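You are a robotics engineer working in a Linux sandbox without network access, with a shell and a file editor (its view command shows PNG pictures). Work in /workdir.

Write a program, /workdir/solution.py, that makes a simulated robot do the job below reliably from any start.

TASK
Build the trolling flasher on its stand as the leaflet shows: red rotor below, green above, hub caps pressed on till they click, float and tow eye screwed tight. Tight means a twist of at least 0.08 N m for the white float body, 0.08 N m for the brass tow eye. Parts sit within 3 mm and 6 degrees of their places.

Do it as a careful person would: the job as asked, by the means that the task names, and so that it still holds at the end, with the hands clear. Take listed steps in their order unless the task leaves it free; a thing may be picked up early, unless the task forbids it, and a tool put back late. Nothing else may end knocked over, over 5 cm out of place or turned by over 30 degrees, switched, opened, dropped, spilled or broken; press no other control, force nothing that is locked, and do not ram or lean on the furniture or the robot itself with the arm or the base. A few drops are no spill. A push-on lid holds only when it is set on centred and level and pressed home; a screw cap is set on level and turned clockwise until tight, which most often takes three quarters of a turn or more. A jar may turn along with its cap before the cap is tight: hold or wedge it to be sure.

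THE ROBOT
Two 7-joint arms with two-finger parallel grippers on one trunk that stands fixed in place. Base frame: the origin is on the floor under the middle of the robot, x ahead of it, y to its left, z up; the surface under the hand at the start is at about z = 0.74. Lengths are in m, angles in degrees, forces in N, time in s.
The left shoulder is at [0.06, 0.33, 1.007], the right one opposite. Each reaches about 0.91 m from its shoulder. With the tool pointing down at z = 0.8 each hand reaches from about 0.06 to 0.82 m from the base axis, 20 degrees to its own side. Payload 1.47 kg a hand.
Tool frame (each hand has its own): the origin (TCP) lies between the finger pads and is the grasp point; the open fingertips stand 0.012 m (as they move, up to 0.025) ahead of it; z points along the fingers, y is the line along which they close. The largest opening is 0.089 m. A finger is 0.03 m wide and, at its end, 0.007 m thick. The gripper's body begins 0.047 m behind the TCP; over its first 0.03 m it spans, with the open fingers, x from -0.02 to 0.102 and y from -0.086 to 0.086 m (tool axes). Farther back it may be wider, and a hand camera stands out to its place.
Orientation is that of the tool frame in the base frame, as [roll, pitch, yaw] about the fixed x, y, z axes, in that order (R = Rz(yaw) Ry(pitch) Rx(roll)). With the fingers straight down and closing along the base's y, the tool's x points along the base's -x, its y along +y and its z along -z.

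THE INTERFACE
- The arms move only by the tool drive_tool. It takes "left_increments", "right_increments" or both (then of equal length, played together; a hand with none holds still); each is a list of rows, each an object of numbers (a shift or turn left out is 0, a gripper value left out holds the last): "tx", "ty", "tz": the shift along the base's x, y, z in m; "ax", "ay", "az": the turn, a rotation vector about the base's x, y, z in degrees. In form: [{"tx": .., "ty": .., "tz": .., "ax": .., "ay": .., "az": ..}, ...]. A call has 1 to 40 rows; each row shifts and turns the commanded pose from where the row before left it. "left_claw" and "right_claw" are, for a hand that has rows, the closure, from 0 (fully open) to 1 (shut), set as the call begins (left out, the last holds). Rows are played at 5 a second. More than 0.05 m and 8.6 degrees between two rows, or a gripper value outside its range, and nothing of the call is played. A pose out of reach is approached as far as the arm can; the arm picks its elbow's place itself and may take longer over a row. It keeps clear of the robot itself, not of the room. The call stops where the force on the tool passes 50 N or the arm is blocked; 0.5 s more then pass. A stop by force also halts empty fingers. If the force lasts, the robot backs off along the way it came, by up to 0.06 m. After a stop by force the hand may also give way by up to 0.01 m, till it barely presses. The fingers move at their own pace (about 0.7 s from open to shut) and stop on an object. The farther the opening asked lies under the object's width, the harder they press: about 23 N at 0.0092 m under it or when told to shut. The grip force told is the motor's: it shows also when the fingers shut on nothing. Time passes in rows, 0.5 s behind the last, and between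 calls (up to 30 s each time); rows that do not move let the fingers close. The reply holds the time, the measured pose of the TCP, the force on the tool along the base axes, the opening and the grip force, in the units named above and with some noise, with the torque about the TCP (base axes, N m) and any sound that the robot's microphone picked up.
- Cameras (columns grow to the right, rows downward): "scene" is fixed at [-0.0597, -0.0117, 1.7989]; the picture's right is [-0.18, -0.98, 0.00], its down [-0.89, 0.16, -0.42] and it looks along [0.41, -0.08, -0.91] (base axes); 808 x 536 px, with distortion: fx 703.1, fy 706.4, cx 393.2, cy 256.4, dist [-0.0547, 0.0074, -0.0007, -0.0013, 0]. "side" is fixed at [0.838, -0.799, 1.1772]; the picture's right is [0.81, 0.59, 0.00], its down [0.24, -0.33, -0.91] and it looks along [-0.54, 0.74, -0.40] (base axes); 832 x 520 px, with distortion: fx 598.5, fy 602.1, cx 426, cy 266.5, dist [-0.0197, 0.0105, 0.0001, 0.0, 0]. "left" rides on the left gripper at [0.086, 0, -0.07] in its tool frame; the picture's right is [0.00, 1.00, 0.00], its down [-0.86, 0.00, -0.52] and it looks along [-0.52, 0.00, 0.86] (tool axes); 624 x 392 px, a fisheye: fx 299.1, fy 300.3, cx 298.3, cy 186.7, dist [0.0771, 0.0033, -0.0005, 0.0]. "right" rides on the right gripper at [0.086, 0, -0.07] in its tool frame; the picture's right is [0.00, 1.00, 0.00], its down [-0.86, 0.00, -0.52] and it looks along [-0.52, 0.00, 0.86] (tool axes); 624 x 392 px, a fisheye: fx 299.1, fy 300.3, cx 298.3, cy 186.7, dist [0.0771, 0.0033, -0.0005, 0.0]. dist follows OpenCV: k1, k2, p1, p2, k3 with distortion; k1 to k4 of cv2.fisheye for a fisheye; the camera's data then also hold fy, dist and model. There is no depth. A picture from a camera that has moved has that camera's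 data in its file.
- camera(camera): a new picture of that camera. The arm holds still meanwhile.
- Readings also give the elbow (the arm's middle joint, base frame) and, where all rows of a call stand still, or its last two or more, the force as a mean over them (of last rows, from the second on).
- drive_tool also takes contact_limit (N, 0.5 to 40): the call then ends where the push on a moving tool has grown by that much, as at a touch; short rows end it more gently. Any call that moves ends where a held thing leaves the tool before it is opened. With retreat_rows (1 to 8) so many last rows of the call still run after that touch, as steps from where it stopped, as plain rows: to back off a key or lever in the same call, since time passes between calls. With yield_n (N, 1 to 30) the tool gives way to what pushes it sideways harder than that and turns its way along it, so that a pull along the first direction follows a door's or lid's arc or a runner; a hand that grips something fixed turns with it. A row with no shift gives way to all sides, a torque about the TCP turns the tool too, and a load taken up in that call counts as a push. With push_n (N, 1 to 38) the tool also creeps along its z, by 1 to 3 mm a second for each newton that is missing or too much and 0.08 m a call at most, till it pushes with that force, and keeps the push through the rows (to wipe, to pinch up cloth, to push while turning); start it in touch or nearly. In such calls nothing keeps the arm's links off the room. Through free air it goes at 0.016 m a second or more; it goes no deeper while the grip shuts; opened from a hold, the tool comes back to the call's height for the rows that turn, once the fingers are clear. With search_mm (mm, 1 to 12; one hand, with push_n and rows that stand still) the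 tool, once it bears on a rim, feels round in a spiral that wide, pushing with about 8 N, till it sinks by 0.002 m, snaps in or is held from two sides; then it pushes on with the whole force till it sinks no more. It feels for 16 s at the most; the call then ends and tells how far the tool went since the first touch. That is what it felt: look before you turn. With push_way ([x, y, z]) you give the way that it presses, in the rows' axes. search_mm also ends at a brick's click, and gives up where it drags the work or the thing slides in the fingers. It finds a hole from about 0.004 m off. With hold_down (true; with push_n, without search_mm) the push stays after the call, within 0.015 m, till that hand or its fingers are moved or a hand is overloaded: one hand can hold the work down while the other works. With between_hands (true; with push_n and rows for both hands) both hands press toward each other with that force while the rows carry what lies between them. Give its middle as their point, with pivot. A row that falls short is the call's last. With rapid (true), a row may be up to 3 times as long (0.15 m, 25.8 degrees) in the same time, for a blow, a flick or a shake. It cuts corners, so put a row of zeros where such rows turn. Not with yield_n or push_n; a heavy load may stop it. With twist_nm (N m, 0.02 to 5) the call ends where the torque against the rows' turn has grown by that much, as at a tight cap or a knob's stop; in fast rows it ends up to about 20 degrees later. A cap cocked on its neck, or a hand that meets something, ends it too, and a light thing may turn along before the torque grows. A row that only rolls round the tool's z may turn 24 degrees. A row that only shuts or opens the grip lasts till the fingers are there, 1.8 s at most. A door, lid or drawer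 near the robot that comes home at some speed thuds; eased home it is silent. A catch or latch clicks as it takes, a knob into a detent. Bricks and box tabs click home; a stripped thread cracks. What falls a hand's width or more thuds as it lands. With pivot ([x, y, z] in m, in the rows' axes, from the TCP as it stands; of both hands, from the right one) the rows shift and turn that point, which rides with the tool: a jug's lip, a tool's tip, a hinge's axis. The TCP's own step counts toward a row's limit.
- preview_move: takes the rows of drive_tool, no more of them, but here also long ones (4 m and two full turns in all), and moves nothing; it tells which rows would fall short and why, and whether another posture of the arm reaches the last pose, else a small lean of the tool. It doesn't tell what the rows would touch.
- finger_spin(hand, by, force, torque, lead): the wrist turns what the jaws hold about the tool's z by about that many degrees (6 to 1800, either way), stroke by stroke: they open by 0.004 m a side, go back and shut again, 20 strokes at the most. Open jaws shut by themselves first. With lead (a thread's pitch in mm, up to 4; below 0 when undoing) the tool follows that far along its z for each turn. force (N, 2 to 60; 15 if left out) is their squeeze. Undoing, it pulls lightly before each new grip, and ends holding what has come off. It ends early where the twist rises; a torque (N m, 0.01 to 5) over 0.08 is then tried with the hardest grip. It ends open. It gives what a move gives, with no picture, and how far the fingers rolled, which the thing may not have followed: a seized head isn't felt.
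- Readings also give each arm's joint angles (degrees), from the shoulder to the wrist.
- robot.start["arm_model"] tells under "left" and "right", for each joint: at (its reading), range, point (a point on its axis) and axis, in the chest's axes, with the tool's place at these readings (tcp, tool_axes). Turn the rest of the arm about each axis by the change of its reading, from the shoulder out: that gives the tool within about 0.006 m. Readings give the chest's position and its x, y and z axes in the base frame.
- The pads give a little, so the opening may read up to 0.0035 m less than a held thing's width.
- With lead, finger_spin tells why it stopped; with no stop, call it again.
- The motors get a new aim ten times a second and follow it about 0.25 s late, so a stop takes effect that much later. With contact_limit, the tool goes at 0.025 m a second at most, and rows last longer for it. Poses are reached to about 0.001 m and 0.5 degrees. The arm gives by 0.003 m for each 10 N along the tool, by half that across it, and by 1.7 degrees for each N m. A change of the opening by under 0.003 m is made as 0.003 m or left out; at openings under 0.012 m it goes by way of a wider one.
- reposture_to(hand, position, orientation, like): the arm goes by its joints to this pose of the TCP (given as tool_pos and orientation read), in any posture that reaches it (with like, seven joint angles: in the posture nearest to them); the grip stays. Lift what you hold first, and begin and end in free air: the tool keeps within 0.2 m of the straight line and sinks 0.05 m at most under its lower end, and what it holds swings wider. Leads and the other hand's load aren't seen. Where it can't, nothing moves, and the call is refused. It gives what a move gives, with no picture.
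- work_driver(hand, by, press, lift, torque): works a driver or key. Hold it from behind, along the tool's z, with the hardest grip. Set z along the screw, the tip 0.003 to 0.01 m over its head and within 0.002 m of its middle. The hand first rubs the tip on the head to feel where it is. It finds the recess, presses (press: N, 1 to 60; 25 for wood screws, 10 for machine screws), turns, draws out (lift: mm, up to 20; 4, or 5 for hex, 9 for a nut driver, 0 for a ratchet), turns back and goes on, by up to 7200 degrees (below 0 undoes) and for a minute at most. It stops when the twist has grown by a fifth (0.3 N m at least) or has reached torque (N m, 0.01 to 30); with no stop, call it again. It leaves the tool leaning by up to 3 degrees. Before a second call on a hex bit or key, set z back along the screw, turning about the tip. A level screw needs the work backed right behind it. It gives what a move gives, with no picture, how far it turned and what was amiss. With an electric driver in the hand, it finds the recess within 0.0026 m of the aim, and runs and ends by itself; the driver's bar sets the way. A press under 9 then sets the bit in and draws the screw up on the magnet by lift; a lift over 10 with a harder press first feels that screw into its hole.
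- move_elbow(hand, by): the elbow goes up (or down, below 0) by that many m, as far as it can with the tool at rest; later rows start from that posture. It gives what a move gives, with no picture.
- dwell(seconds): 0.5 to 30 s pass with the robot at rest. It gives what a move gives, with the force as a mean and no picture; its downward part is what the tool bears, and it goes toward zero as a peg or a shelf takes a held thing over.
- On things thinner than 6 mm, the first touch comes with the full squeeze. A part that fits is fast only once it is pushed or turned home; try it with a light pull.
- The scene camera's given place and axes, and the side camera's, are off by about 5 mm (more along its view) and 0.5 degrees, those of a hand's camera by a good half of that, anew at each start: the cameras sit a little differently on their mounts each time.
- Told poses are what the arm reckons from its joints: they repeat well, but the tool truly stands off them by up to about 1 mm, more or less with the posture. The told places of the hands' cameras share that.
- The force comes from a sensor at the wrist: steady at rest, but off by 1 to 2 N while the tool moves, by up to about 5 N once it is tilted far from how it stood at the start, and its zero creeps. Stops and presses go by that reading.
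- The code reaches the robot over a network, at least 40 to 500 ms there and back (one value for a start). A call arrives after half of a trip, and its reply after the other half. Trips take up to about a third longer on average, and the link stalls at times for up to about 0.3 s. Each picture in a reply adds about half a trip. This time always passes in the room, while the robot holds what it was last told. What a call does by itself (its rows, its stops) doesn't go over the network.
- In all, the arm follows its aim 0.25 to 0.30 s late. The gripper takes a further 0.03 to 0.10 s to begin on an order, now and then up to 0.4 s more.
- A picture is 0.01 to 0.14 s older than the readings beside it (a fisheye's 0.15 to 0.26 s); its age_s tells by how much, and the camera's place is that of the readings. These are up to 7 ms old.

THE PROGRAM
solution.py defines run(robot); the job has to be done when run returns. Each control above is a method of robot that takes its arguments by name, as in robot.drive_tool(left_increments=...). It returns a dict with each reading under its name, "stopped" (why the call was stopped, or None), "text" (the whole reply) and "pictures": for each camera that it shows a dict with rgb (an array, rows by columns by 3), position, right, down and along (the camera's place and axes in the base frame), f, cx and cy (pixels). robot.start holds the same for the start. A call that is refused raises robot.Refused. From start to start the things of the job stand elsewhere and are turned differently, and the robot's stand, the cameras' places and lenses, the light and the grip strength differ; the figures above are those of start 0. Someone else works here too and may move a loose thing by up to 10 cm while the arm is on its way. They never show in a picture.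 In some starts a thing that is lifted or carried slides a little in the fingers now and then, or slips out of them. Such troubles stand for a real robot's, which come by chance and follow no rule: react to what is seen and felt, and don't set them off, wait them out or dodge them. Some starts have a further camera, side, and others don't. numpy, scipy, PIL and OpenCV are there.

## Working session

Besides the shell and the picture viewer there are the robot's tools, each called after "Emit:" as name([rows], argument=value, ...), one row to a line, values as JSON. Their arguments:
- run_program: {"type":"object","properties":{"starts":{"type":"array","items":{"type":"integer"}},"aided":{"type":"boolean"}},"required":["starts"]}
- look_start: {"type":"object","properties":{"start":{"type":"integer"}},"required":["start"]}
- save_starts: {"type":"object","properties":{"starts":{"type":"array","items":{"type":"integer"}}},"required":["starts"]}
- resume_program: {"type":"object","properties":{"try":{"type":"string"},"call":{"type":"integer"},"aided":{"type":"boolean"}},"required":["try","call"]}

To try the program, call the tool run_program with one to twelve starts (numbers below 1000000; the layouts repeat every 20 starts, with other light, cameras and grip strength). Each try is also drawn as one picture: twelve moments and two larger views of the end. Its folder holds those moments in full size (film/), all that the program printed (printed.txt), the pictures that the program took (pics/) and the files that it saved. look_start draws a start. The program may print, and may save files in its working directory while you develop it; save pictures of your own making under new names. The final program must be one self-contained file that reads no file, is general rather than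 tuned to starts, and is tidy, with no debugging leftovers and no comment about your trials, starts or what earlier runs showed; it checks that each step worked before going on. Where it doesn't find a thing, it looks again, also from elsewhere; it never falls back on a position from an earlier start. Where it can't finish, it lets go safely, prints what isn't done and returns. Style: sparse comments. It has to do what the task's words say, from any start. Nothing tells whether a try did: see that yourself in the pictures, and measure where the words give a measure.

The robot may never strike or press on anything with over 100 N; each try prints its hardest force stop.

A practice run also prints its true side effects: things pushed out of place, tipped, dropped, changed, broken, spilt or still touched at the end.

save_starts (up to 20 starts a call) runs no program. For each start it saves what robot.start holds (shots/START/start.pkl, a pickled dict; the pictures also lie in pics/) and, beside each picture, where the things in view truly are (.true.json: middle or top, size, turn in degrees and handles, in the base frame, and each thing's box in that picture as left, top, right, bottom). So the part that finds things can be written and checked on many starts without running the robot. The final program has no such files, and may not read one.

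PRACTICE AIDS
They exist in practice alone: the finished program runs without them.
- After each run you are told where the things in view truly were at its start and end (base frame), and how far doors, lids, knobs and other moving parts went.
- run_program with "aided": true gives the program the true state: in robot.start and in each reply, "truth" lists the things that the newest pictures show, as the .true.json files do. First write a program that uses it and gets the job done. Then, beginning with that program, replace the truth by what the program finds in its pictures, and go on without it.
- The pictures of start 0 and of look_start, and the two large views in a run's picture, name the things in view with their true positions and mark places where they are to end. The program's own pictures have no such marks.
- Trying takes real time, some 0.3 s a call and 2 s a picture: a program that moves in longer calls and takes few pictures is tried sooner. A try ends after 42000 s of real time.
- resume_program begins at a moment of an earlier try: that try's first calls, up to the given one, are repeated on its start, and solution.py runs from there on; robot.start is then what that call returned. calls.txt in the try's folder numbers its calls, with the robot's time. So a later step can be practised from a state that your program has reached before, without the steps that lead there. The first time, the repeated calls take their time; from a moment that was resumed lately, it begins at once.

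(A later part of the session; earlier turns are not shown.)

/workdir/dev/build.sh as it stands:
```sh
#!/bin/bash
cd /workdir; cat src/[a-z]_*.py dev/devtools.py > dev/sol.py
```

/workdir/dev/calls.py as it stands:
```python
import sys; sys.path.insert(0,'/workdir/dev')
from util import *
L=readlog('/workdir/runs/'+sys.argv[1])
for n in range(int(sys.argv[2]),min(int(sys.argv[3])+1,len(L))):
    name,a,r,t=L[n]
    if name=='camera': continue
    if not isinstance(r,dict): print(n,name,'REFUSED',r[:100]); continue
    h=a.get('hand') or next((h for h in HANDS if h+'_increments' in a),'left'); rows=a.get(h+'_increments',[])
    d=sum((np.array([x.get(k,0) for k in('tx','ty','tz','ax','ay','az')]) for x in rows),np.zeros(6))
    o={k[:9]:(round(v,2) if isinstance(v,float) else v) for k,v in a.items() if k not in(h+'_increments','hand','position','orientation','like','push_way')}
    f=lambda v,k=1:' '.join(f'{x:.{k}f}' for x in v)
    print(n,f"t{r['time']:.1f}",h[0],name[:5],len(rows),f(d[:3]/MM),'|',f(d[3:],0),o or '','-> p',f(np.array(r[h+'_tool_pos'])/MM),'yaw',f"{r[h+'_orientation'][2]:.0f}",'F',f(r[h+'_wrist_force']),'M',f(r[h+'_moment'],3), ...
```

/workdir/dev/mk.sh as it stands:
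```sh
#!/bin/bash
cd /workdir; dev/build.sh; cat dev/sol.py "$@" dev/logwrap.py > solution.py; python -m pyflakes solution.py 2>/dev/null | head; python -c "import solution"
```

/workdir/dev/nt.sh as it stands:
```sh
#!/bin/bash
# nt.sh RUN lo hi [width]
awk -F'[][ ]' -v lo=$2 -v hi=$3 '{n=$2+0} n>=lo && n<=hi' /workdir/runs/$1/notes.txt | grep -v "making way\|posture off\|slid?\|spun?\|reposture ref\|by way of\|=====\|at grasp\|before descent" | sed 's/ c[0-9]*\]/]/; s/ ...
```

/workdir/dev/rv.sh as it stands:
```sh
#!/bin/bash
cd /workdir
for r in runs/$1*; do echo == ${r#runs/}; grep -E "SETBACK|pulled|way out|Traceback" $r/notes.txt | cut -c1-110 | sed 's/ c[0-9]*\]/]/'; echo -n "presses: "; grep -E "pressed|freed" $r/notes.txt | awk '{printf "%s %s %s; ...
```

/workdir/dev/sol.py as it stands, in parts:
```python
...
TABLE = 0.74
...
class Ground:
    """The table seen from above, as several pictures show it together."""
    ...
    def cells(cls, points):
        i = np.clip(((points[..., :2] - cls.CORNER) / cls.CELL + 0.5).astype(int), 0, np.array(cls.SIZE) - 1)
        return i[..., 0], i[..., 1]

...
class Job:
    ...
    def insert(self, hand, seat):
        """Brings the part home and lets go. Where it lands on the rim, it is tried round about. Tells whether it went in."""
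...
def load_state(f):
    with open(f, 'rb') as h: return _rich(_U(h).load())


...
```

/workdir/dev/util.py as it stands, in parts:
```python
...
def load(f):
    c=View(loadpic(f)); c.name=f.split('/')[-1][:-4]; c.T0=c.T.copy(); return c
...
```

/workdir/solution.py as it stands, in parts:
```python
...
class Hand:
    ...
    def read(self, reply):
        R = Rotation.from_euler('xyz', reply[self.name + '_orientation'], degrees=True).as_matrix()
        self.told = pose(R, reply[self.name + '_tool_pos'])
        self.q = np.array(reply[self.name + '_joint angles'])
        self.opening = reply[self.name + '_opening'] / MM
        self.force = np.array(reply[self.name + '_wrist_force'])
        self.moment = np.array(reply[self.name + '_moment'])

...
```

```bash
cd /workdir; export OMP_NUM_THREADS=1; cat > tmp/h19.py <<'E'
import sys; sys.path.insert(0,'/workdir/dev')
from util import *
room,things=load_state('/workdir/tmp/world19.pkl')
h=room.heights-TABLE
im=(np.clip(h/0.3,0,1)*255).astype(np.uint8); im=cv2.cvtColor(im,cv2.COLOR_GRAY2BGR)
for t in things:
    i,j=Ground.cells(t.core); cv2.circle(im,(int(j),int(i)),2,(0,255,0),-1)
i,j=Ground.cells(np.array([0.461,-0.391,0])); cv2.circle(im,(int(j),int(i)),2,(0,0,255),-1)
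im=cv2.resize(im[::-1,::-1],None,fx=2,fy=2,interpolation=cv2.INTER_NEAREST)
s=pickle.load(open('/workdir/shots/19/start.pkl','rb'))['pictures']['scene']['rgb'][...,::-1]
s=cv2.resize(s,(850,564))
cv2.imwrite('/workdir/tmp/m.jpg',np.vstack([im,s]))
E
python tmp/h19.py
```

```text
(no output)
```

View /workdir/tmp/m.jpg

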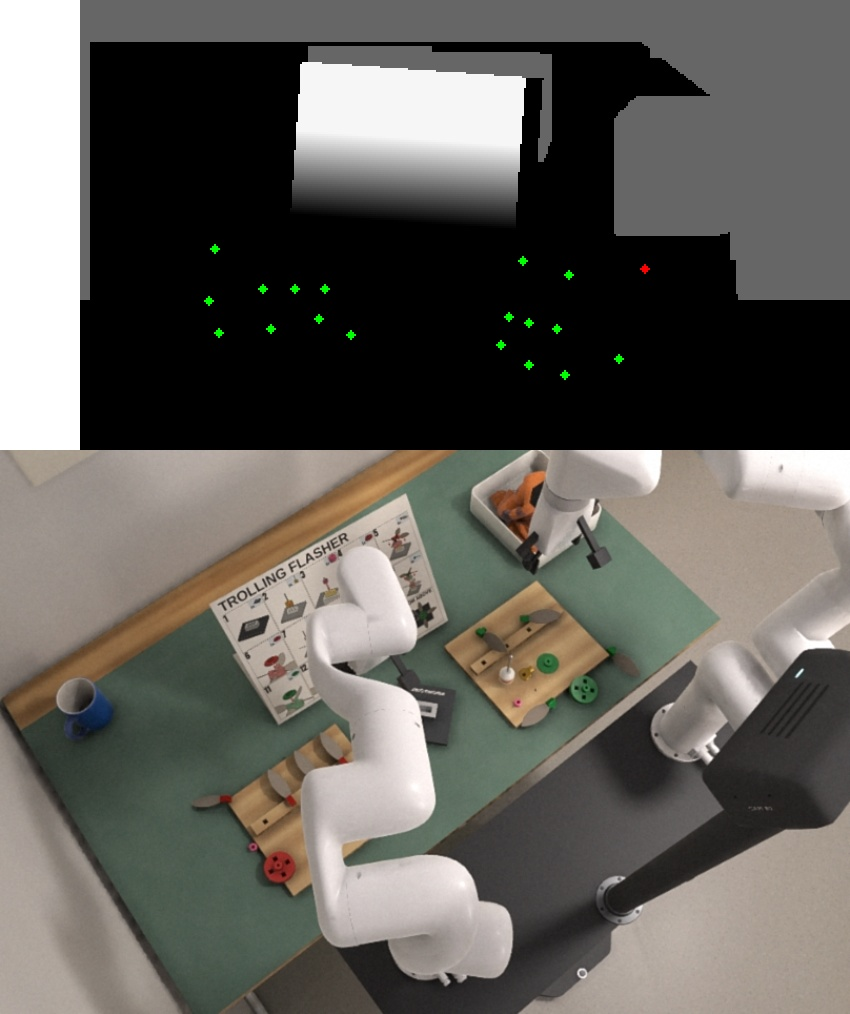

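```bash
cd /workdir; export OMP_NUM_THREADS=1; tail -22 dev/mock.py | cut -c1-200; sed -n 1478,1829p tmp/final.py | grep -n -A75 "^class Holds"
```

```text
                n=pl[i[hit],:3]; col=np.array(RGB[c])*(0.75+0.3*(n@T[:3,:3].T)@unit([0.4,0.25,0.9]))[:,None]
                pt=eye+r[hit]*e[hit][:,None]
                for loop,side in shape.rims:
                    L=loop*MM; ins=(abs((pt-L[0])@side)<1e-4)&(np.cross(np.roll(L,1,0)-L,pt[:,None]-L)@side*np.sign(np.cross(L[-1]-L[0],L.mean(0)-L[0])@side)>0).all(1); col[ins]*=0.4
                im[box_][hit]=col; depth[box_][hit]=e[hit]
        p['rgb']=(cv2.GaussianBlur(im,(0,0),0.6)+s.rng.normal(size=im.shape)*1.5).clip(0,255).astype(np.uint8); s.n+=1
        return {'pictures':{camera:p},'stopped':None}
if __name__=='__main__':
    import os,shutil
    for n in map(int,sys.argv[1:]):
        d=f'/workdir/tmp/mock{n}'; shutil.rmtree(d,ignore_errors=True); os.makedirs(d); os.chdir(d); sol._state['file']='notes.txt'
        if not os.environ.get('SHOW'): sol.show=lambda *a,**k:None
        m=Mock(n,int(os.environ.get('SEED',0))); job=Job(m); t0=time.process_time()
        if not os.environ.get('SURVEY'):
            def survey():
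                job.room=job.tower.room=job.room or copy.deepcopy(m.room,{id(x):x for x in(TRAY,KEEL_TRAY)}); job.surveys+=1; job.surveyed=True
                job.loose=[Thing(t.kind,t.T.copy(),t.lie,t.merit) for t in m.things if norm((t.T-m.room.stand)[:2,3])>0.025]
            job.survey=survey
            for h in job.hands: T=perch(0.42,0.38*h.side,0.97); h.reposture(T,h.chain.posture(T),1)
        print('start',n,end=' ')
        job.build(); print('  sim',round(m.t),'calls',m.n,'pics',m.pics,'twists',[round(float(thread(a)),2) for a in m.turns.values()],'cpu',round(time.process_time()-t0))
        sys.stdout.flush(); os.system('grep -h SETBACK notes.txt | head -12')
149:class Holds:
150-    """How well a hand can take a part at one of some places, or set it on there, with each grasp."""
151-
152-    def __init__(self, hand, grasps, places, space, setting):
153-        self.hand, self.grasps, self.places, self.space, self.setting = hand, grasps, places, space, setting
154-        self.gape = LEEWAY if setting else GAPE
155-        tools = places[:, None] @ grasps.T[grasps.first]
156-        lean = np.degrees(np.arccos(np.clip(-tools[..., 2, 2], -1, 1)))
157-        tried = (lean < 78) & (np.bincount(grasps.family, grasps.sets) >= setting)
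158-        self.q, cost = np.zeros((*lean.shape, 7)), np.full(lean.shape, np.inf)
159-        if tried.any():
160-            self.q[tried], cost[tried] = hand.chain.solve(tools[tried])
161-        cost += 6 * np.maximum(0, (space.room.stand[1, 3] - tools[..., 1, 3] + 0.2 * tools[..., 1, 2]) * hand.side)
162-        for T in () if setting else hand.tried:
163-            cost += 1.2 * ((tools[..., :3, :3] * T[:3, :3]).sum((2, 3)) > 2.85)
164-        self.loose = np.where(grasps.sets >= setting, (cost + (lean / 50) ** 2)[:, grasps.family], np.inf)
165-        self.bounds, self.fingers = self.loose.copy(), grasps.fingers(self.gape)
166-        for bounds, T in zip(self.bounds, places):
167-            ok = np.isfinite(bounds)
168-            if ok.any():
169-                bounds[ok] += crowding(space.of_points(apply(T, self.fingers[ok])).min(1))
170-        self.bound, self.known = self.bounds.min(0), {}
171-
172-    def check(self, place, g):
173-        T, q = self.places[place] @ self.grasps.T[g], self.q[place, self.grasps.family[g]]
174-        opening = self.grasps.width[g] + 2 * self.gape
175-        near = self.space.of_bodies(gripper(T, self.grasps.width[g])[:1], 0.004)
176-        way = Z if self.setting else -T[:3, 2]
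177-        for shift in (0 * Z, 0.012 * way, 0.028 * way, STANDOFF * way, LIFT * Z):
178-            if near > 0.7 * MM:
179-                bodies = gripper(shifted(T, shift), opening)
180-                near = min(near, self.space.of_bodies(bodies[1:], 0.008) - 0.003, self.space.of_bodies(bodies[:1], 0.004))
181-        if near <= 0.7 * MM:
182-            return None
183-        chain, out = self.hand.chain, shifted(T, 1.1 * STANDOFF * way)
184-        there = chain.posture(out)
185-        if there is not None and np.abs(there - q).max() < 45:
186-            near = min(near, *(self.space.of_arms(Stance(chain, *at, opening), 0.004) for at in ((T, q), (out, there))))
187-            if near > 0.7 * MM:
188-                return max(self.bounds[place, g], self.loose[place, g] + crowding(near)), self.places[place]
189-
190-    def exact(self, g):
191-        """Cost and place for one grasp, or None."""
192-        if g not in self.known:
193-            self.known[g] = cheapest(self.bounds[:, g], lambda place: self.check(place, g))
194-        return self.known[g]
195-
196-
197-def taking_over(G, width, ends, only=None):
198-    """Cost and grasp for a hand that takes a part over from the grasp G and then sets it on."""
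199-    grasps, giver = ends.grasps, gripper(G, width + 2 * LEEWAY)
200-    spread = np.degrees(np.arccos(np.clip(grasps.T[:, :3, 2] @ G[:3, 2], -1, 1)))
201-    loose = np.where((spread > 55) & (spread < 145), grasps.cost + ((spread - 90) / 45) ** 2, np.inf)
202-    bounds = loose + ends.bound
203-    ok = np.flatnonzero(np.isfinite(bounds))
204-    if len(ok):
205-        points = apply(inv(G), ends.fingers[ok].reshape(-1, 3))
206-        bounds[ok] += crowding(giver[0][0].distance(points).reshape(len(ok), -1).min(1) - MM)
207-
208-    def exact(g):
209-        near, opening = 0.005, grasps.width[g] + 2 * GAPE
210-        for a, b in ((0, 0), (0.012, 0), (0, 0.012), (0.03, 0), (0, 0.03)):
211-            if near > 1.7 * MM:
212-                these, those = gripper(backed(G, a), width + 2 * LEEWAY), gripper(backed(grasps.T[g], b), opening)
213-                near = min(apart(these[:1], those[:1], near), apart(these[1:], those, 0.009) - 0.004,
214-                           apart(these[:1], those[1:], 0.009) - 0.004)
215-        end = near > 1.7 * MM and ends.exact(g)
216-        return end and (max(bounds[g], loose[g] + end[0] + crowding(near - MM)), g)
217-
218-    return cheapest(bounds, exact, 25) if only is None else exact(only) or None
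219-
220-
221-# Who takes a part with which grasp, the part's pose for that, and what for: to 'set' it on, 'pass' it on or 'move' it.
222-Pick = collections.namedtuple('Pick', 'cost hand grasps g place purpose')
223-
224-
```

```bash
cd /workdir; dev/mk.sh; python -c "import ast;ast.parse(open('solution.py').read())"; wc -l solution.py; ls tmp/resume.txt 2>&1; free -m | head -2; df -h /workdir | tail -1
```

```text
2818 solution.py
ls: cannot access 'tmp/resume.txt': No such file or directory
               total        used        free      shared  buff/cache   available
Mem:            3984         381        3112          13         743        3603
/dev/vda        252G  7.6G   74G  10% /
```

Emit:
run_program(starts=[120,121,122,124,125,126])

```text
start 120: the program ran to its end; ended at 1130 s after 655 calls; force stops 0; side effects: none; picture: runs/019_start120/film.png
truly, at the start (base frame, m): rigging stand middle [0.43, -0.062, 0.756], turned -123.0 degrees; yellow keel weight middle [0.36, 0.11, 0.797], turned -90.0 degrees; pink spacer bead middle [0.465, 0.258, 0.758], turned 100.0 degrees; pink spacer bead middle [0.315, 0.073, 0.758], turned -103.0 degrees; pink spacer bead middle [0.267, -0.313, 0.746], turned -74.0 degrees; red rotor hub middle [0.266, 0.24, 0.762], turned 7.0 degrees; red leaf vane middle [0.435, 0.364, 0.751], turned 10.0 degrees; red leaf vane middle [0.457, 0.221, 0.766], turned 0.0 degrees; red leaf vane middle [0.457, 0.159, 0.766], turned 0.0 degrees; red leaf vane middle [0.457, 0.097, 0.766], turned 0.0 degrees; green rotor hub middle [0.25, -0.373, 0.752], turned 136.0 degrees; green leaf vane middle [0.462, -0.251, 0.766], turned 0.0 degrees; green leaf vane middle [0.421, -0.487, 0.751], turned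 -180.0 degrees; green leaf vane middle [0.32, -0.426, 0.762], turned -116.0 degrees; green leaf vane middle [0.534, -0.437, 0.752], turned 0.0 degrees; red hub cap middle [0.34, 0.204, 0.757], turned -90.0 degrees
truly, at the end (base frame, m): rigging stand middle [0.371, -0.064, 0.756], turned -124.0 degrees; yellow keel weight middle [0.371, -0.064, 0.799], turned 54.0 degrees; pink spacer bead middle [0.314, 0.073, 0.758], turned -104.0 degrees; pink spacer bead middle [0.371, -0.064, 0.794], turned -90.0 degrees; red rotor hub middle [0.371, -0.064, 0.812], turned 59.0 degrees; red leaf vane middle [0.417, -0.092, 0.814], turned -31.0 degrees; red leaf vane middle [0.325, -0.037, 0.814], turned 149.0 degrees; red leaf vane middle [0.343, -0.11, 0.814], turned -121.0 degrees; red leaf vane middle [0.399, -0.018, 0.814], turned 59.0 degrees; green rotor hub middle [0.371, -0.064, 0.905], turned 148.0 degrees; green leaf vane middle [0.416, -0.093, 0.906], turned -33.0 degrees; green leaf vane middle [0.342, -0.29, 0.765], turned 14.0 degrees; green leaf vane middle [0.342, -0.11, 0.906], turned -123.0 degrees; green leaf vane middle [0.326, -0.035, 0.907], turned 147.0 degrees; red hub cap middle [0.371, -0.064, 0.83], turned 121.0 degrees; green hub cap middle [0.367, -0.325, 0.757], turned -77.0 degrees
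Not done: green vane, green cap, bead, eye (the left arm was held up)
cpu 129 calls 655 MB 370

start 121: the program ran to its end; ended at 1347 s after 687 calls; force stops 0; side effects: none; picture: runs/019_start121/film.png
truly, at the start (base frame, m): rigging stand middle [0.407, 0.09, 0.756], turned 78.0 degrees; yellow keel weight middle [0.331, 0.247, 0.783], turned -171.0 degrees; pink spacer bead middle [0.282, 0.552, 0.746], turned 120.0 degrees; pink spacer bead middle [0.325, 0.205, 0.746], turned 16.0 degrees; pink spacer bead middle [0.294, -0.033, 0.758], turned -170.0 degrees; red rotor hub middle [0.34, 0.478, 0.764], turned -90.0 degrees; red leaf vane middle [0.484, 0.547, 0.752], turned 54.0 degrees; red leaf vane middle [0.456, 0.421, 0.766], turned 0.0 degrees; red leaf vane middle [0.359, 0.56, 0.75], turned 145.0 degrees; red leaf vane middle [0.403, 0.246, 0.752], turned -83.0 degrees; green rotor hub middle [0.359, -0.276, 0.764], turned -40.0 degrees; green leaf vane middle [0.457, -0.057, 0.766], turned 0.0 degrees; green leaf vane middle [0.243, -0.31, 0.75], turned -89.0 degrees; green leaf vane middle [0.384, -0.159, 0.762], turned -45.0 degrees; green leaf vane middle [0.457, -0.243, 0.766], turned 0.0 degrees; red hub cap middle [0.34, 0.404, 0.757], turned -90.0 degrees
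truly, at the end (base frame, m): rigging stand middle [0.407, 0.09, 0.756], turned 78.0 degrees; yellow keel weight middle [0.407, 0.09, 0.799], turned 76.0 degrees; pink spacer bead middle [0.408, 0.09, 0.794], turned -88.0 degrees; pink spacer bead middle [0.407, 0.091, 0.887], turned 17.0 degrees; pink spacer bead middle [0.407, 0.09, 0.934], turned 43.0 degrees; red rotor hub middle [0.407, 0.09, 0.812], turned 82.0 degrees; red leaf vane middle [0.398, 0.037, 0.814], turned -99.0 degrees; red leaf vane middle [0.459, 0.082, 0.814], turned -8.0 degrees; red leaf vane middle [0.353, 0.098, 0.814], turned 172.0 degrees; red leaf vane middle [0.414, 0.143, 0.814], turned 81.0 degrees; green rotor hub middle [0.407, 0.091, 0.905], turned 78.0 degrees; green leaf vane middle [0.354, 0.102, 0.907], turned 168.0 degrees; green leaf vane middle [0.418, 0.143, 0.906], turned 78.0 degrees; green leaf vane middle [0.397, 0.038, 0.906], turned -101.0 degrees; green leaf vane middle [0.46, 0.08, 0.906], turned -11.0 degrees; red hub cap middle [0.407, 0.09, 0.83], turned 93.0 degrees
The flasher is built.
cpu 100 calls 687 MB 337

start 122: the program ran to its end; ended at 1217 s after 757 calls; force stops 0; side effects: none; picture: runs/019_start122/film.png
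truly, at the start (base frame, m): rigging stand middle [0.574, 0.037, 0.756], turned 75.0 degrees; yellow keel weight middle [0.522, 0.16, 0.783], turned 129.0 degrees; pink spacer bead middle [0.393, 0.284, 0.746], turned 179.0 degrees; pink spacer bead middle [0.458, 0.093, 0.746], turned -159.0 degrees; pink spacer bead middle [0.476, -0.104, 0.758], turned -7.0 degrees; red rotor hub middle [0.49, 0.485, 0.76], turned 110.0 degrees; red leaf vane middle [0.606, 0.433, 0.766], turned 0.0 degrees; red leaf vane middle [0.606, 0.371, 0.766], turned 0.0 degrees; red leaf vane middle [0.606, 0.309, 0.766], turned 0.0 degrees; red leaf vane middle [0.522, 0.258, 0.77], turned 89.0 degrees; green rotor hub middle [0.468, -0.219, 0.764], turned -5.0 degrees; green leaf vane middle [0.607, -0.107, 0.766], turned 0.0 degrees; green leaf vane middle [0.556, -0.247, 0.772], turned 4.0 degrees; green leaf vane middle [0.674, -0.263, 0.752], turned 24.0 degrees; green leaf vane middle [0.522, -0.306, 0.764], turned -8.0 degrees; red hub cap middle [0.49, 0.354, 0.757], turned -90.0 degrees
truly, at the end (base frame, m): rigging stand middle [0.574, 0.037, 0.756], turned 75.0 degrees; yellow keel weight middle [0.574, 0.037, 0.799], turned 73.0 degrees; pink spacer bead middle [0.574, 0.037, 0.887], turned -78.0 degrees; pink spacer bead middle [0.574, 0.037, 0.794], turned 98.0 degrees; pink spacer bead middle [0.574, 0.037, 0.934], turned 34.0 degrees; red rotor hub middle [0.574, 0.037, 0.812], turned -16.0 degrees; red leaf vane middle [0.589, 0.088, 0.814], turned 74.0 degrees; red leaf vane middle [0.522, 0.052, 0.814], turned 164.0 degrees; red leaf vane middle [0.625, 0.022, 0.814], turned -16.0 degrees; red leaf vane middle [0.558, -0.015, 0.814], turned -107.0 degrees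; green rotor hub middle [0.574, 0.037, 0.905], turned -106.0 degrees; green leaf vane middle [0.559, -0.015, 0.906], turned -106.0 degrees; green leaf vane middle [0.522, 0.051, 0.906], turned 164.0 degrees; green leaf vane middle [0.588, 0.088, 0.906], turned 74.0 degrees; green leaf vane middle [0.626, 0.022, 0.906], turned -16.0 degrees; red hub cap middle [0.574, 0.037, 0.83], turned 94.0 degrees
The flasher is built.
cpu 129 calls 757 MB 304

start 124: the program ran to its end; ended at 1417 s after 757 calls; force stops 0; side effects: none; picture: runs/019_start124/film.png
truly, at the start (base frame, m): rigging stand middle [0.506, -0.059, 0.756], turned -137.0 degrees; yellow keel weight middle [0.46, 0.16, 0.797], turned -90.0 degrees; pink spacer bead middle [0.39, 0.35, 0.758], turned -27.0 degrees; pink spacer bead middle [0.432, 0.113, 0.758], turned -72.0 degrees; pink spacer bead middle [0.448, -0.264, 0.758], turned 2.0 degrees; red rotor hub middle [0.506, 0.395, 0.758], turned 107.0 degrees; red leaf vane middle [0.538, 0.14, 0.764], turned -121.0 degrees; red leaf vane middle [0.556, 0.271, 0.766], turned 0.0 degrees; red leaf vane middle [0.385, 0.423, 0.75], turned 121.0 degrees; red leaf vane middle [0.452, 0.068, 0.75], turned 135.0 degrees; green rotor hub middle [0.437, -0.339, 0.764], turned -150.0 degrees; green leaf vane middle [0.557, -0.207, 0.766], turned 0.0 degrees; green leaf vane middle [0.557, -0.269, 0.766], turned 0.0 degrees; green leaf vane middle [0.393, -0.486, 0.746], turned -149.0 degrees; green leaf vane middle [0.502, -0.448, 0.758], turned -55.0 degrees; red hub cap middle [0.44, 0.254, 0.757], turned -90.0 degrees
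truly, at the end (base frame, m): rigging stand middle [0.506, -0.059, 0.756], turned -137.0 degrees; yellow keel weight middle [0.506, -0.059, 0.799], turned -138.0 degrees; pink spacer bead middle [0.506, -0.059, 0.887], turned -82.0 degrees; pink spacer bead middle [0.506, -0.059, 0.794], turned 125.0 degrees; pink spacer bead middle [0.505, -0.058, 0.934], turned 110.0 degrees; red rotor hub middle [0.506, -0.059, 0.812], turned -41.0 degrees; red leaf vane middle [0.546, -0.094, 0.814], turned -42.0 degrees; red leaf vane middle [0.541, -0.017, 0.814], turned 50.0 degrees; red leaf vane middle [0.466, -0.023, 0.814], turned 139.0 degrees; red leaf vane middle [0.471, -0.099, 0.814], turned -131.0 degrees; green rotor hub middle [0.505, -0.059, 0.905], turned 115.0 degrees; green leaf vane middle [0.528, -0.108, 0.906], turned -66.0 degrees; green leaf vane middle [0.553, -0.035, 0.906], turned 26.0 degrees; green leaf vane middle [0.456, -0.081, 0.906], turned -155.0 degrees; green leaf vane middle [0.482, -0.011, 0.906], turned 116.0 degrees; red hub cap middle [0.506, -0.059, 0.83], turned -114.0 degrees
The flasher is built.
cpu 149 calls 757 MB 337

start 125: the program ran to its end; ended at 1221 s after 721 calls; force stops 0; side effects: none; picture: runs/019_start125/film.png
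truly, at the start (base frame, m): rigging stand middle [0.516, -0.001, 0.756], turned -90.0 degrees; yellow keel weight middle [0.408, 0.082, 0.783], turned 53.0 degrees; pink spacer bead middle [0.438, 0.258, 0.758], turned 115.0 degrees; pink spacer bead middle [0.426, 0.003, 0.746], turned -166.0 degrees; pink spacer bead middle [0.467, -0.213, 0.758], turned -125.0 degrees; red rotor hub middle [0.37, 0.302, 0.763], turned -90.0 degrees; red leaf vane middle [0.569, 0.471, 0.75], turned 3.0 degrees; red leaf vane middle [0.556, 0.321, 0.766], turned 0.0 degrees; red leaf vane middle [0.473, 0.478, 0.75], turned 61.0 degrees; red leaf vane middle [0.494, 0.139, 0.75], turned -13.0 degrees; green rotor hub middle [0.411, -0.349, 0.764], turned 85.0 degrees; green leaf vane middle [0.588, -0.14, 0.762], turned 58.0 degrees; green leaf vane middle [0.48, -0.391, 0.752], turned -110.0 degrees; green leaf vane middle [0.557, -0.281, 0.766], turned 0.0 degrees; green leaf vane middle [0.602, -0.335, 0.762], turned 2.0 degrees; red hub cap middle [0.44, 0.304, 0.757], turned -90.0 degrees
truly, at the end (base frame, m): rigging stand middle [0.516, -0.001, 0.756], turned -90.0 degrees; yellow keel weight middle [0.516, -0.001, 0.799], turned 89.0 degrees; pink spacer bead middle [0.516, -0.001, 0.934], turned -145.0 degrees; pink spacer bead middle [0.516, -0.001, 0.794], turned -149.0 degrees; pink spacer bead middle [0.516, -0.001, 0.887], turned 90.0 degrees; red rotor hub middle [0.516, -0.001, 0.812], turned -92.0 degrees; red leaf vane middle [0.515, -0.055, 0.814], turned -91.0 degrees; red leaf vane middle [0.57, -0.003, 0.814], turned -2.0 degrees; red leaf vane middle [0.518, 0.052, 0.814], turned 88.0 degrees; red leaf vane middle [0.462, 0.0, 0.814], turned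 178.0 degrees; green rotor hub middle [0.516, -0.001, 0.905], turned -10.0 degrees; green leaf vane middle [0.508, -0.053, 0.906], turned -99.0 degrees; green leaf vane middle [0.463, 0.008, 0.907], turned 171.0 degrees; green leaf vane middle [0.569, -0.008, 0.906], turned -8.0 degrees; green leaf vane middle [0.525, 0.053, 0.906], turned 82.0 degrees; red hub cap middle [0.516, -0.001, 0.83], turned 51.0 degrees
The flasher is built.
cpu 120 calls 721 MB 364

start 126: the program ran to its end; ended at 1081 s after 682 calls; force stops 0; side effects: none; picture: runs/019_start126/film.png
truly, at the start (base frame, m): rigging stand middle [0.338, -0.014, 0.756], turned 104.0 degrees; yellow keel weight middle [0.36, 0.21, 0.797], turned -90.0 degrees; pink spacer bead middle [0.461, 0.18, 0.758], turned 131.0 degrees; pink spacer bead middle [0.31, 0.195, 0.758], turned -90.0 degrees; pink spacer bead middle [0.32, -0.14, 0.758], turned 92.0 degrees; red rotor hub middle [0.364, 0.438, 0.76], turned 172.0 degrees; red leaf vane middle [0.442, 0.441, 0.75], turned 167.0 degrees; red leaf vane middle [0.457, 0.321, 0.766], turned 0.0 degrees; red leaf vane middle [0.457, 0.259, 0.766], turned 0.0 degrees; red leaf vane middle [0.378, 0.142, 0.75], turned 147.0 degrees; green rotor hub middle [0.325, -0.35, 0.764], turned 57.0 degrees; green leaf vane middle [0.478, -0.146, 0.762], turned 47.0 degrees; green leaf vane middle [0.226, -0.364, 0.75], turned -89.0 degrees; green leaf vane middle [0.457, -0.281, 0.766], turned 0.0 degrees; green leaf vane middle [0.457, -0.343, 0.766], turned 0.0 degrees; red hub cap middle [0.34, 0.304, 0.757], turned -90.0 degrees
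truly, at the end (base frame, m): rigging stand middle [0.338, -0.014, 0.756], turned 104.0 degrees; yellow keel weight middle [0.338, -0.014, 0.799], turned 102.0 degrees; pink spacer bead middle [0.338, -0.014, 0.794], turned -91.0 degrees; pink spacer bead middle [0.338, -0.014, 0.934], turned 11.0 degrees; pink spacer bead middle [0.338, -0.013, 0.887], turned -40.0 degrees; red rotor hub middle [0.338, -0.014, 0.812], turned -65.0 degrees; red leaf vane middle [0.315, 0.035, 0.814], turned 116.0 degrees; red leaf vane middle [0.387, 0.008, 0.814], turned 24.0 degrees; red leaf vane middle [0.289, -0.036, 0.814], turned -156.0 degrees; red leaf vane middle [0.36, -0.063, 0.814], turned -66.0 degrees; green rotor hub middle [0.338, -0.013, 0.905], turned 16.0 degrees; green leaf vane middle [0.324, 0.038, 0.906], turned 107.0 degrees; green leaf vane middle [0.353, -0.065, 0.906], turned -75.0 degrees; green leaf vane middle [0.39, 0.002, 0.906], turned 16.0 degrees; green leaf vane middle [0.287, -0.029, 0.907], turned -163.0 degrees; red hub cap middle [0.338, -0.014, 0.83], turned -11.0 degrees
The flasher is built.
cpu 104 calls 682 MB 348
```

```bash
cd /workdir; dev/rv.sh 019 2>&1 | cut -c1-220 | head -100
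```

```text
== 019_start120
[47 t85] SETBACK Lost the stand is not as it was
[324 t536] pulled 90.0 -2.5
[479 t845] SETBACK Lost the green vane slipped out of the fingers
[580 t1004] SETBACK Lost the green vane slipped out of the fingers
[632 t1100] SETBACK Setback the left arm was held up
[635 t1104] SETBACK Lost the left arm was held up
[637 t1106] SETBACK Lost the left arm was held up
[639 t1108] SETBACK Lost the left arm was held up
[641 t1110] SETBACK Lost the left arm was held up
[643 t1112] SETBACK Lost the left arm was held up
[645 t1115] SETBACK Lost the left arm was held up
[647 t1117] SETBACK Lost the left arm was held up
presses: freed 1.3 ; pressed 22 snap; 
twists: 0.03 0.18 
downs per descent: 1 2 1 1 1 1 1 1 1 1 1 1 1 1
== 019_start121
[275 t500] pulled 90.0 -2.6
[595 t1138] SETBACK Setback the eye had to be moved into the open
[629 t1203] pulled 90.0 -4.0
presses: pressed 22 ; pressed 31 snap; freed 1.56 ; pressed 22 snap; 
twists: 0.01 0.23 0.37 
downs per descent: 1 1 1 1 1 1 1 1 1 1 1 1 1 1 1 1 1 1
== 019_start122
[44 t76] SETBACK Lost the keel slipped out of the fingers
[326 t485] pulled 90.0 -2.9
[581 t891] SETBACK Lost the green cap slipped out of the fingers
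[706 t1100] pulled 90.0 -3.4
presses: freed 1.06 ; pressed 22 ; pressed 31 snap; pressed 22 snap; 
twists: 0.0 0.39 0.25 
downs per descent: 1 1 1 1 1 1 1 1 1 1 1 1 1 1 1 1 1 1
== 019_start124
[288 t494] SETBACK Lost the float slipped out of the fingers
[345 t606] pulled 90.0 -2.5
[484 t878] SETBACK Lost the green vane slipped out of the fingers
[700 t1274] pulled 90.0 -3.7
presses: pressed 22 snap; pressed 22 snap; 
twists: -0.0 0.19 0.25 
downs per descent: 1 1 1 1 1 1 1 1 1 1 1 1 1 1 1 1 1 1
== 019_start125
[309 t472] pulled 90.0 -2.4
[536 t866] SETBACK Setback the green vane had to be moved into the open
[670 t1101] pulled 90.0 -4.2
presses: freed 1.19 ; pressed 22 snap; pressed 22 snap; 
twists: 0.02 0.4 0.33 
downs per descent: 1 1 1 1 1 1 1 1 1 1 1 1 1 1 1 1 1 1
== 019_start126
[264 t369] way out right [ 0.03 -0.05 0. ]
[265 t373] way out right [-0. -0. 0.07]
[287 t414] pulled 90.0 -2.4
[630 t968] pulled 90.0 -4.1
presses: pressed 22 ; pressed 31 snap; pressed 22 snap; 
twists: 0.03 0.5 0.3 
downs per descent: 1 1 1 1 1 1 1 1 1 1 1 1 1 1 1 1 1 1
```

View /workdir/runs/019_start120/film.png

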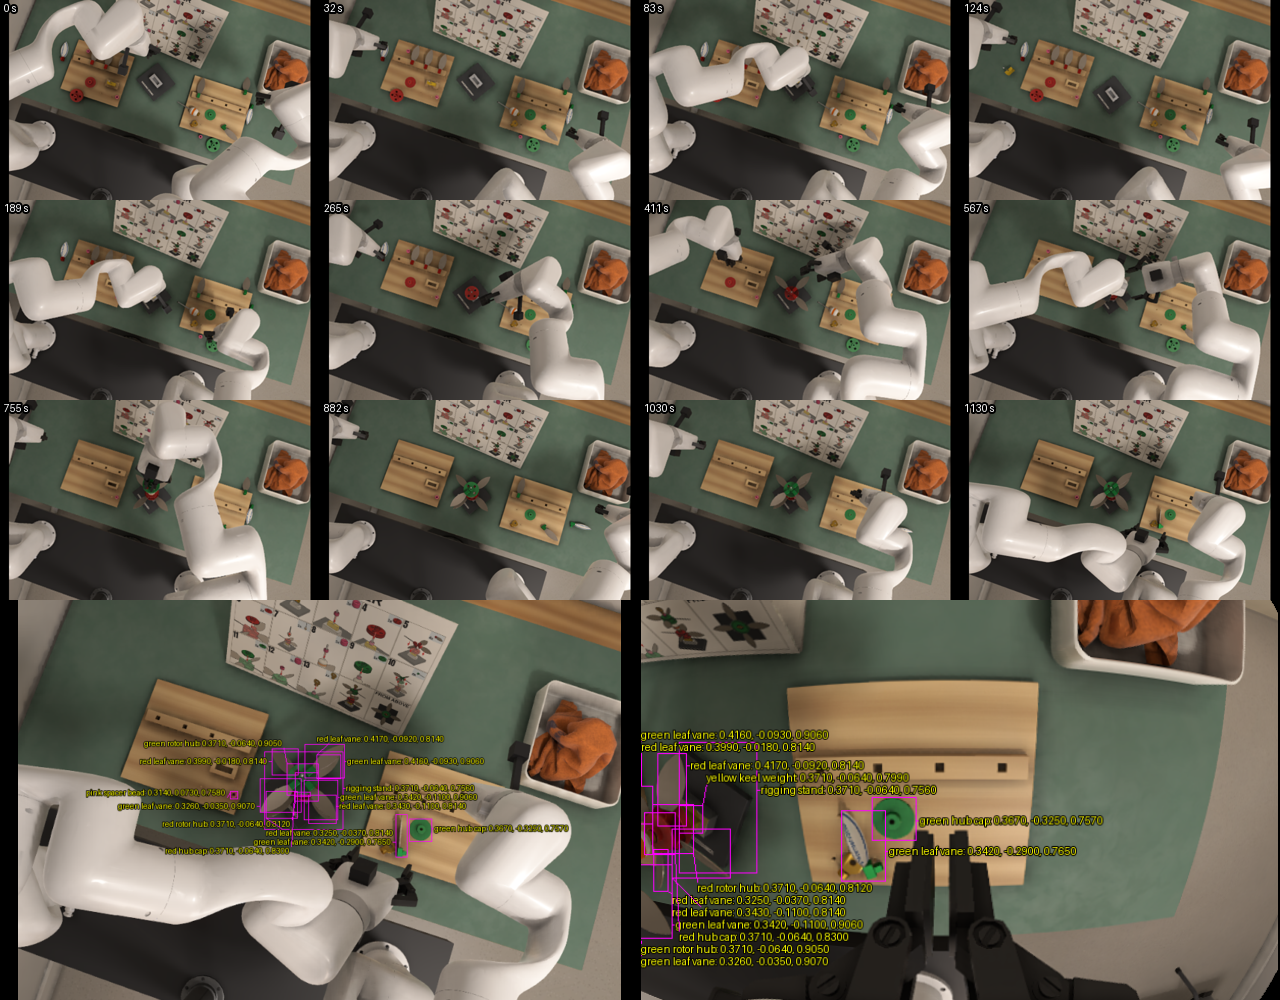

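```bash
cd /workdir; dev/nt.sh 019_start120 578 660 200 | tail -60; python dev/calls.py 019_start120 622 656 | cut -c1-330
```

```text
[578 t1002] shut 1.3 of 1 [0. 0. 0.3] 23.7
[579 t1003] hand over 2.19 width 12 q 1.31 at [ 0.31 -0.3 0.8 ]
[580 t1004] stopped left stopped in row 1 : the held thing left the tool [-1. 0.9 -0.4] [-0.15 -0.08 0.11]
[580 t1004] SETBACK Lost the green vane slipped out of the fingers
[609 t1036] survey [ 0.37 -0.06] 55.63 [('green cap', [367, -324, 754], 0, 1555), ('green vane', [369, -520, 747], 91, 929), ('bead', [313, 72, 758], 0, 324), ('eye', [310, -271, 757], 103, 707)]
[614 t1050] examined green vane free 676.15 moved [-1.19 1.87 -0.47] tilt 91.04 91.39 0.86 0.35
[614 t1050] plan 5.58 right width 1 q 0.99 lean 31.27 pass model
[616 t1053] last look [0.16 0.15 0.23] 0.79 0.96 0.56
[619 t1059] shut 1.3 of 1 [ 0.1 -0.1 0.5] 23.6
[620 t1060] hand over 2.19 width 12 q 1.31 at [ 0.31 -0.3 0.8 ]
[624 t1072] replan left 22.2
[626 t1080] replan left 20.2
[628 t1086] replan left 11.6
[630 t1093] replan left 14.6
[632 t1100] SETBACK Setback the left arm was held up
[632 t1100] hand over 2.19 width 12 q 1.31 at [ 0.31 -0.3 0.8 ]
[634 t1103] glide off [ 3.37 30.21 56.36] [-3. -2.1 1. ]
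[635 t1104] glide off [ 3.37 30.21 56.36] [-2.9 -1.9 1.1]
[635 t1104] SETBACK Lost the left arm was held up
[636 t1105] glide off [ 38.08 -18.7 -119.13] [-2.8 -2. 1. ]
[637 t1106] glide off [ 38.18 -18.9 -119.43] [-2.9 -2. 1. ]
[637 t1106] SETBACK Lost the left arm was held up
[638 t1107] glide off [ 50.94 -25.2 -69.69] [-2.7 -2. 1.1]
[639 t1108] glide off [ 50.94 -25.2 -69.69] [-2.7 -2. 0.9]
[639 t1108] SETBACK Lost the left arm was held up
[640 t1109] glide off [ 50.84 -25.2 -69.79] [-2.7 -1.8 1. ]
[641 t1110] glide off [ 50.84 -25.2 -69.79] [-2.6 -2. 0.9]
[641 t1110] SETBACK Lost the left arm was held up
[642 t1111] glide off [ 51.04 -25.2 -69.79] [-2.8 -2. 1. ]
[643 t1112] glide off [ 50.94 -25.2 -69.79] [-2.7 -2.1 1. ]
[643 t1112] SETBACK Lost the left arm was held up
[644 t1114] glide off [ 51.04 -25.2 -69.79] [-2.7 -2.1 1. ]
[645 t1115] glide off [ 50.94 -25.2 -69.79] [-2.9 -2.1 0.9]
[645 t1115] SETBACK Lost the left arm was held up
[646 t1116] glide off [ 51.04 -25.2 -69.79] [-2.6 -2. 1. ]
[647 t1117] glide off [ 51.04 -25.2 -69.79] [-2.6 -2.1 1. ]
[647 t1117] SETBACK Lost the left arm was held up
[648 t1118] glide off [ 50.84 -25.2 -69.79] [-2.7 -2.2 1. ]
[649 t1119] glide off [ 50.84 -25.2 -69.79] [-2.7 -2.2 1. ]
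[650 t1120] glide off [ 51.04 -25.2 -69.79] [-2.7 -2.1 1.1]
[651 t1121] glide off [ 50.94 -25.2 -69.79] [-2.7 -2.3 1. ]
[652 t1124] stopped right stopped in row 5 : touch
622 t1065.5 r drive 2 0.0 0.0 -30.0 | -0 -0 0  -> p 349.2 -318.1 831.5 yaw 6 F 0.1 -0.1 0.3 M 0.000 -0.020 0.010 o 1.3 
623 reposture_to REFUSED it found no way there; nothing moved
624 t1072.4 l drive 7 51.1 -126.1 35.3 | 14 -2 -45 {'contact_l': 12} -> p 470.6 213.3 975.8 yaw -48 F -2.0 -1.0 0.0 M 0.110 -0.260 0.010 o 88.8 
625 reposture_to REFUSED it found no way there; nothing moved
626 t1080.4 l drive 7 1.6 -160.1 28.3 | 14 -5 -43 {'contact_l': 12} -> p 472.3 53.9 1004.6 yaw -93 F -2.3 -1.7 0.3 M 0.220 -0.270 0.080 o 88.8 
627 reposture_to REFUSED it found no way there; nothing moved
628 t1086.5 l drive 7 -34.8 -115.1 16.4 | 9 -5 -28 {'contact_l': 12} -> p 437.6 -61.2 1019.8 yaw -120 F -2.4 -1.5 0.9 M 0.210 -0.230 0.110 o 88.8 
629 reposture_to REFUSED it found no way there; nothing moved
630 t1093.3 l drive 7 -92.7 -104.6 -8.0 | 9 -8 -27 {'contact_l': 12} -> p 345.0 -166.1 1011.8 yaw -148 F -2.7 -1.9 0.9 M 0.280 -0.220 0.220 o 88.8 
631 reposture_to REFUSED it found no way there; nothing moved
632 t1100.2 l drive 13 -102.4 -97.9 -116.0 | 8 -13 -27 {'contact_l': 12} -> p 270.5 -245.8 921.3 yaw -169 F -2.8 -2.1 1.0 M 0.330 -0.180 0.310 o 88.8 
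633 t1101.6 r drive 1 0.0 0.0 0.0 | 0 -0 0  -> p 349.7 -318.2 831.0 yaw 6 F 0.5 0.1 0.0 M 0.010 0.010 0.050 o 1.3 
634 t1102.6 l drive 3 -3.3 -30.2 -56.2 | 2 -4 -7  -> p 270.6 -245.8 921.5 yaw -169 F -3.0 -2.1 1.0 M 0.350 -0.210 0.330 o 88.8 
635 t1103.6 l drive 3 -3.4 -30.2 -56.4 | 2 -4 -7  -> p 270.6 -245.8 921.5 yaw -169 F -2.9 -1.9 1.1 M 0.310 -0.170 0.300 o 88.8 
636 t1105.0 l drive 7 -45.3 22.4 142.0 | 0 0 0  -> p 263.4 -242.1 944.4 yaw -169 F -2.8 -2.0 1.0 M 0.320 -0.180 0.310 o 88.8 
637 t1105.9 l drive 6 -38.1 18.7 119.1 | 0 0 0  -> p 263.5 -242.3 944.1 yaw -169 F -2.9 -2.0 1.0 M 0.320 -0.190 0.310 o 88.8 
638 t1107.1 l drive 4 -50.9 25.2 69.8 | 0 0 0  -> p 263.5 -242.3 944.2 yaw -169 F -2.7 -2.0 1.1 M 0.320 -0.160 0.300 o 88.8 
639 t1108.1 l drive 4 -50.9 25.2 69.7 | 0 0 0  -> p 263.5 -242.3 944.2 yaw -169 F -2.7 -2.0 0.9 M 0.320 -0.180 0.310 o 88.8 
640 t1109.2 l drive 4 -50.9 25.2 69.8 | 0 0 0  -> p 263.4 -242.3 944.2 yaw -169 F -2.7 -1.8 1.0 M 0.290 -0.170 0.280 o 88.8 
641 t1110.2 l drive 4 -50.8 25.2 69.8 | 0 0 0  -> p 263.4 -242.3 944.2 yaw -169 F -2.6 -2.0 0.9 M 0.320 -0.170 0.290 o 88.8 
642 t1111.4 l drive 4 -50.9 25.2 69.8 | 0 0 0  -> p 263.5 -242.3 944.2 yaw -169 F -2.8 -2.0 1.0 M 0.320 -0.180 0.300 o 88.8 
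643 t1112.3 l drive 4 -51.0 25.2 69.8 | 0 0 0  -> p 263.4 -242.3 944.2 yaw -169 F -2.7 -2.1 1.0 M 0.330 -0.170 0.310 o 88.8 
644 t1113.6 l drive 4 -50.9 25.2 69.8 | 0 0 0  -> p 263.5 -242.3 944.2 yaw -169 F -2.7 -2.1 1.0 M 0.330 -0.180 0.300 o 88.8 
645 t1114.6 l drive 4 -51.0 25.2 69.8 | 0 0 0  -> p 263.4 -242.3 944.2 yaw -169 F -2.9 -2.1 0.9 M 0.320 -0.210 0.320 o 88.8 
646 t1115.7 l drive 4 -50.9 25.2 69.8 | 0 0 0  -> p 263.5 -242.3 944.2 yaw -169 F -2.6 -2.0 1.0 M 0.320 -0.160 0.300 o 88.8 
647 t1116.7 l drive 4 -51.0 25.2 69.8 | 0 0 0  -> p 263.5 -242.3 944.2 yaw -169 F -2.6 -2.1 1.0 M 0.330 -0.150 0.300 o 88.8 
648 t1117.8 l drive 4 -50.9 25.2 69.8 | 0 0 0  -> p 263.4 -242.3 944.2 yaw -169 F -2.7 -2.2 1.0 M 0.340 -0.170 0.320 o 88.8 
649 t1118.7 l drive 4 -50.8 25.2 69.8 | 0 0 0  -> p 263.4 -242.3 944.2 yaw -169 F -2.7 -2.2 1.0 M 0.330 -0.170 0.310 o 88.8 
650 t1119.9 l drive 4 -50.9 25.2 69.8 | 0 0 0  -> p 263.5 -242.3 944.2 yaw -169 F -2.7 -2.1 1.1 M 0.330 -0.170 0.300 o 88.8 
651 t1120.8 l drive 4 -51.0 25.2 69.8 | 0 0 0  -> p 263.4 -242.3 944.2 yaw -169 F -2.7 -2.3 1.0 M 0.360 -0.170 0.330 o 88.8 
652 t1124.5 r drive 30 0.0 0.0 -300.0 | -0 -0 0 {'contact_l': 4} -> p 349.7 -317.7 797.1 yaw 6 F -0.1 0.2 -0.1 M 0.030 -0.040 0.000 o 1.3 STOP
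653 t1126.1 r drive 1 0.0 0.0 0.0 | 0 0 0 {'right_cla': 0.93} -> p 349.8 -317.8 797.0 yaw 6 F 0.3 0.1 0.1 M 0.020 -0.010 0.020 o 6.1 
654 t1128.8 r repos 0 0.0 0.0 0.0 | 0 0 0  -> p 420.7 -380.6 1000.3 yaw 0 F 0.2 0.1 -0.2 M -0.010 0.000 0.010 o 6.1 
655 t1130.0 r drive 2 0.0 0.0 -30.0 | 0 0 0  -> p 421.0 -380.5 969.8 yaw 0 F 0.0 0.0 0.0 M 0.010 -0.030 0.010 o 6.1 
```

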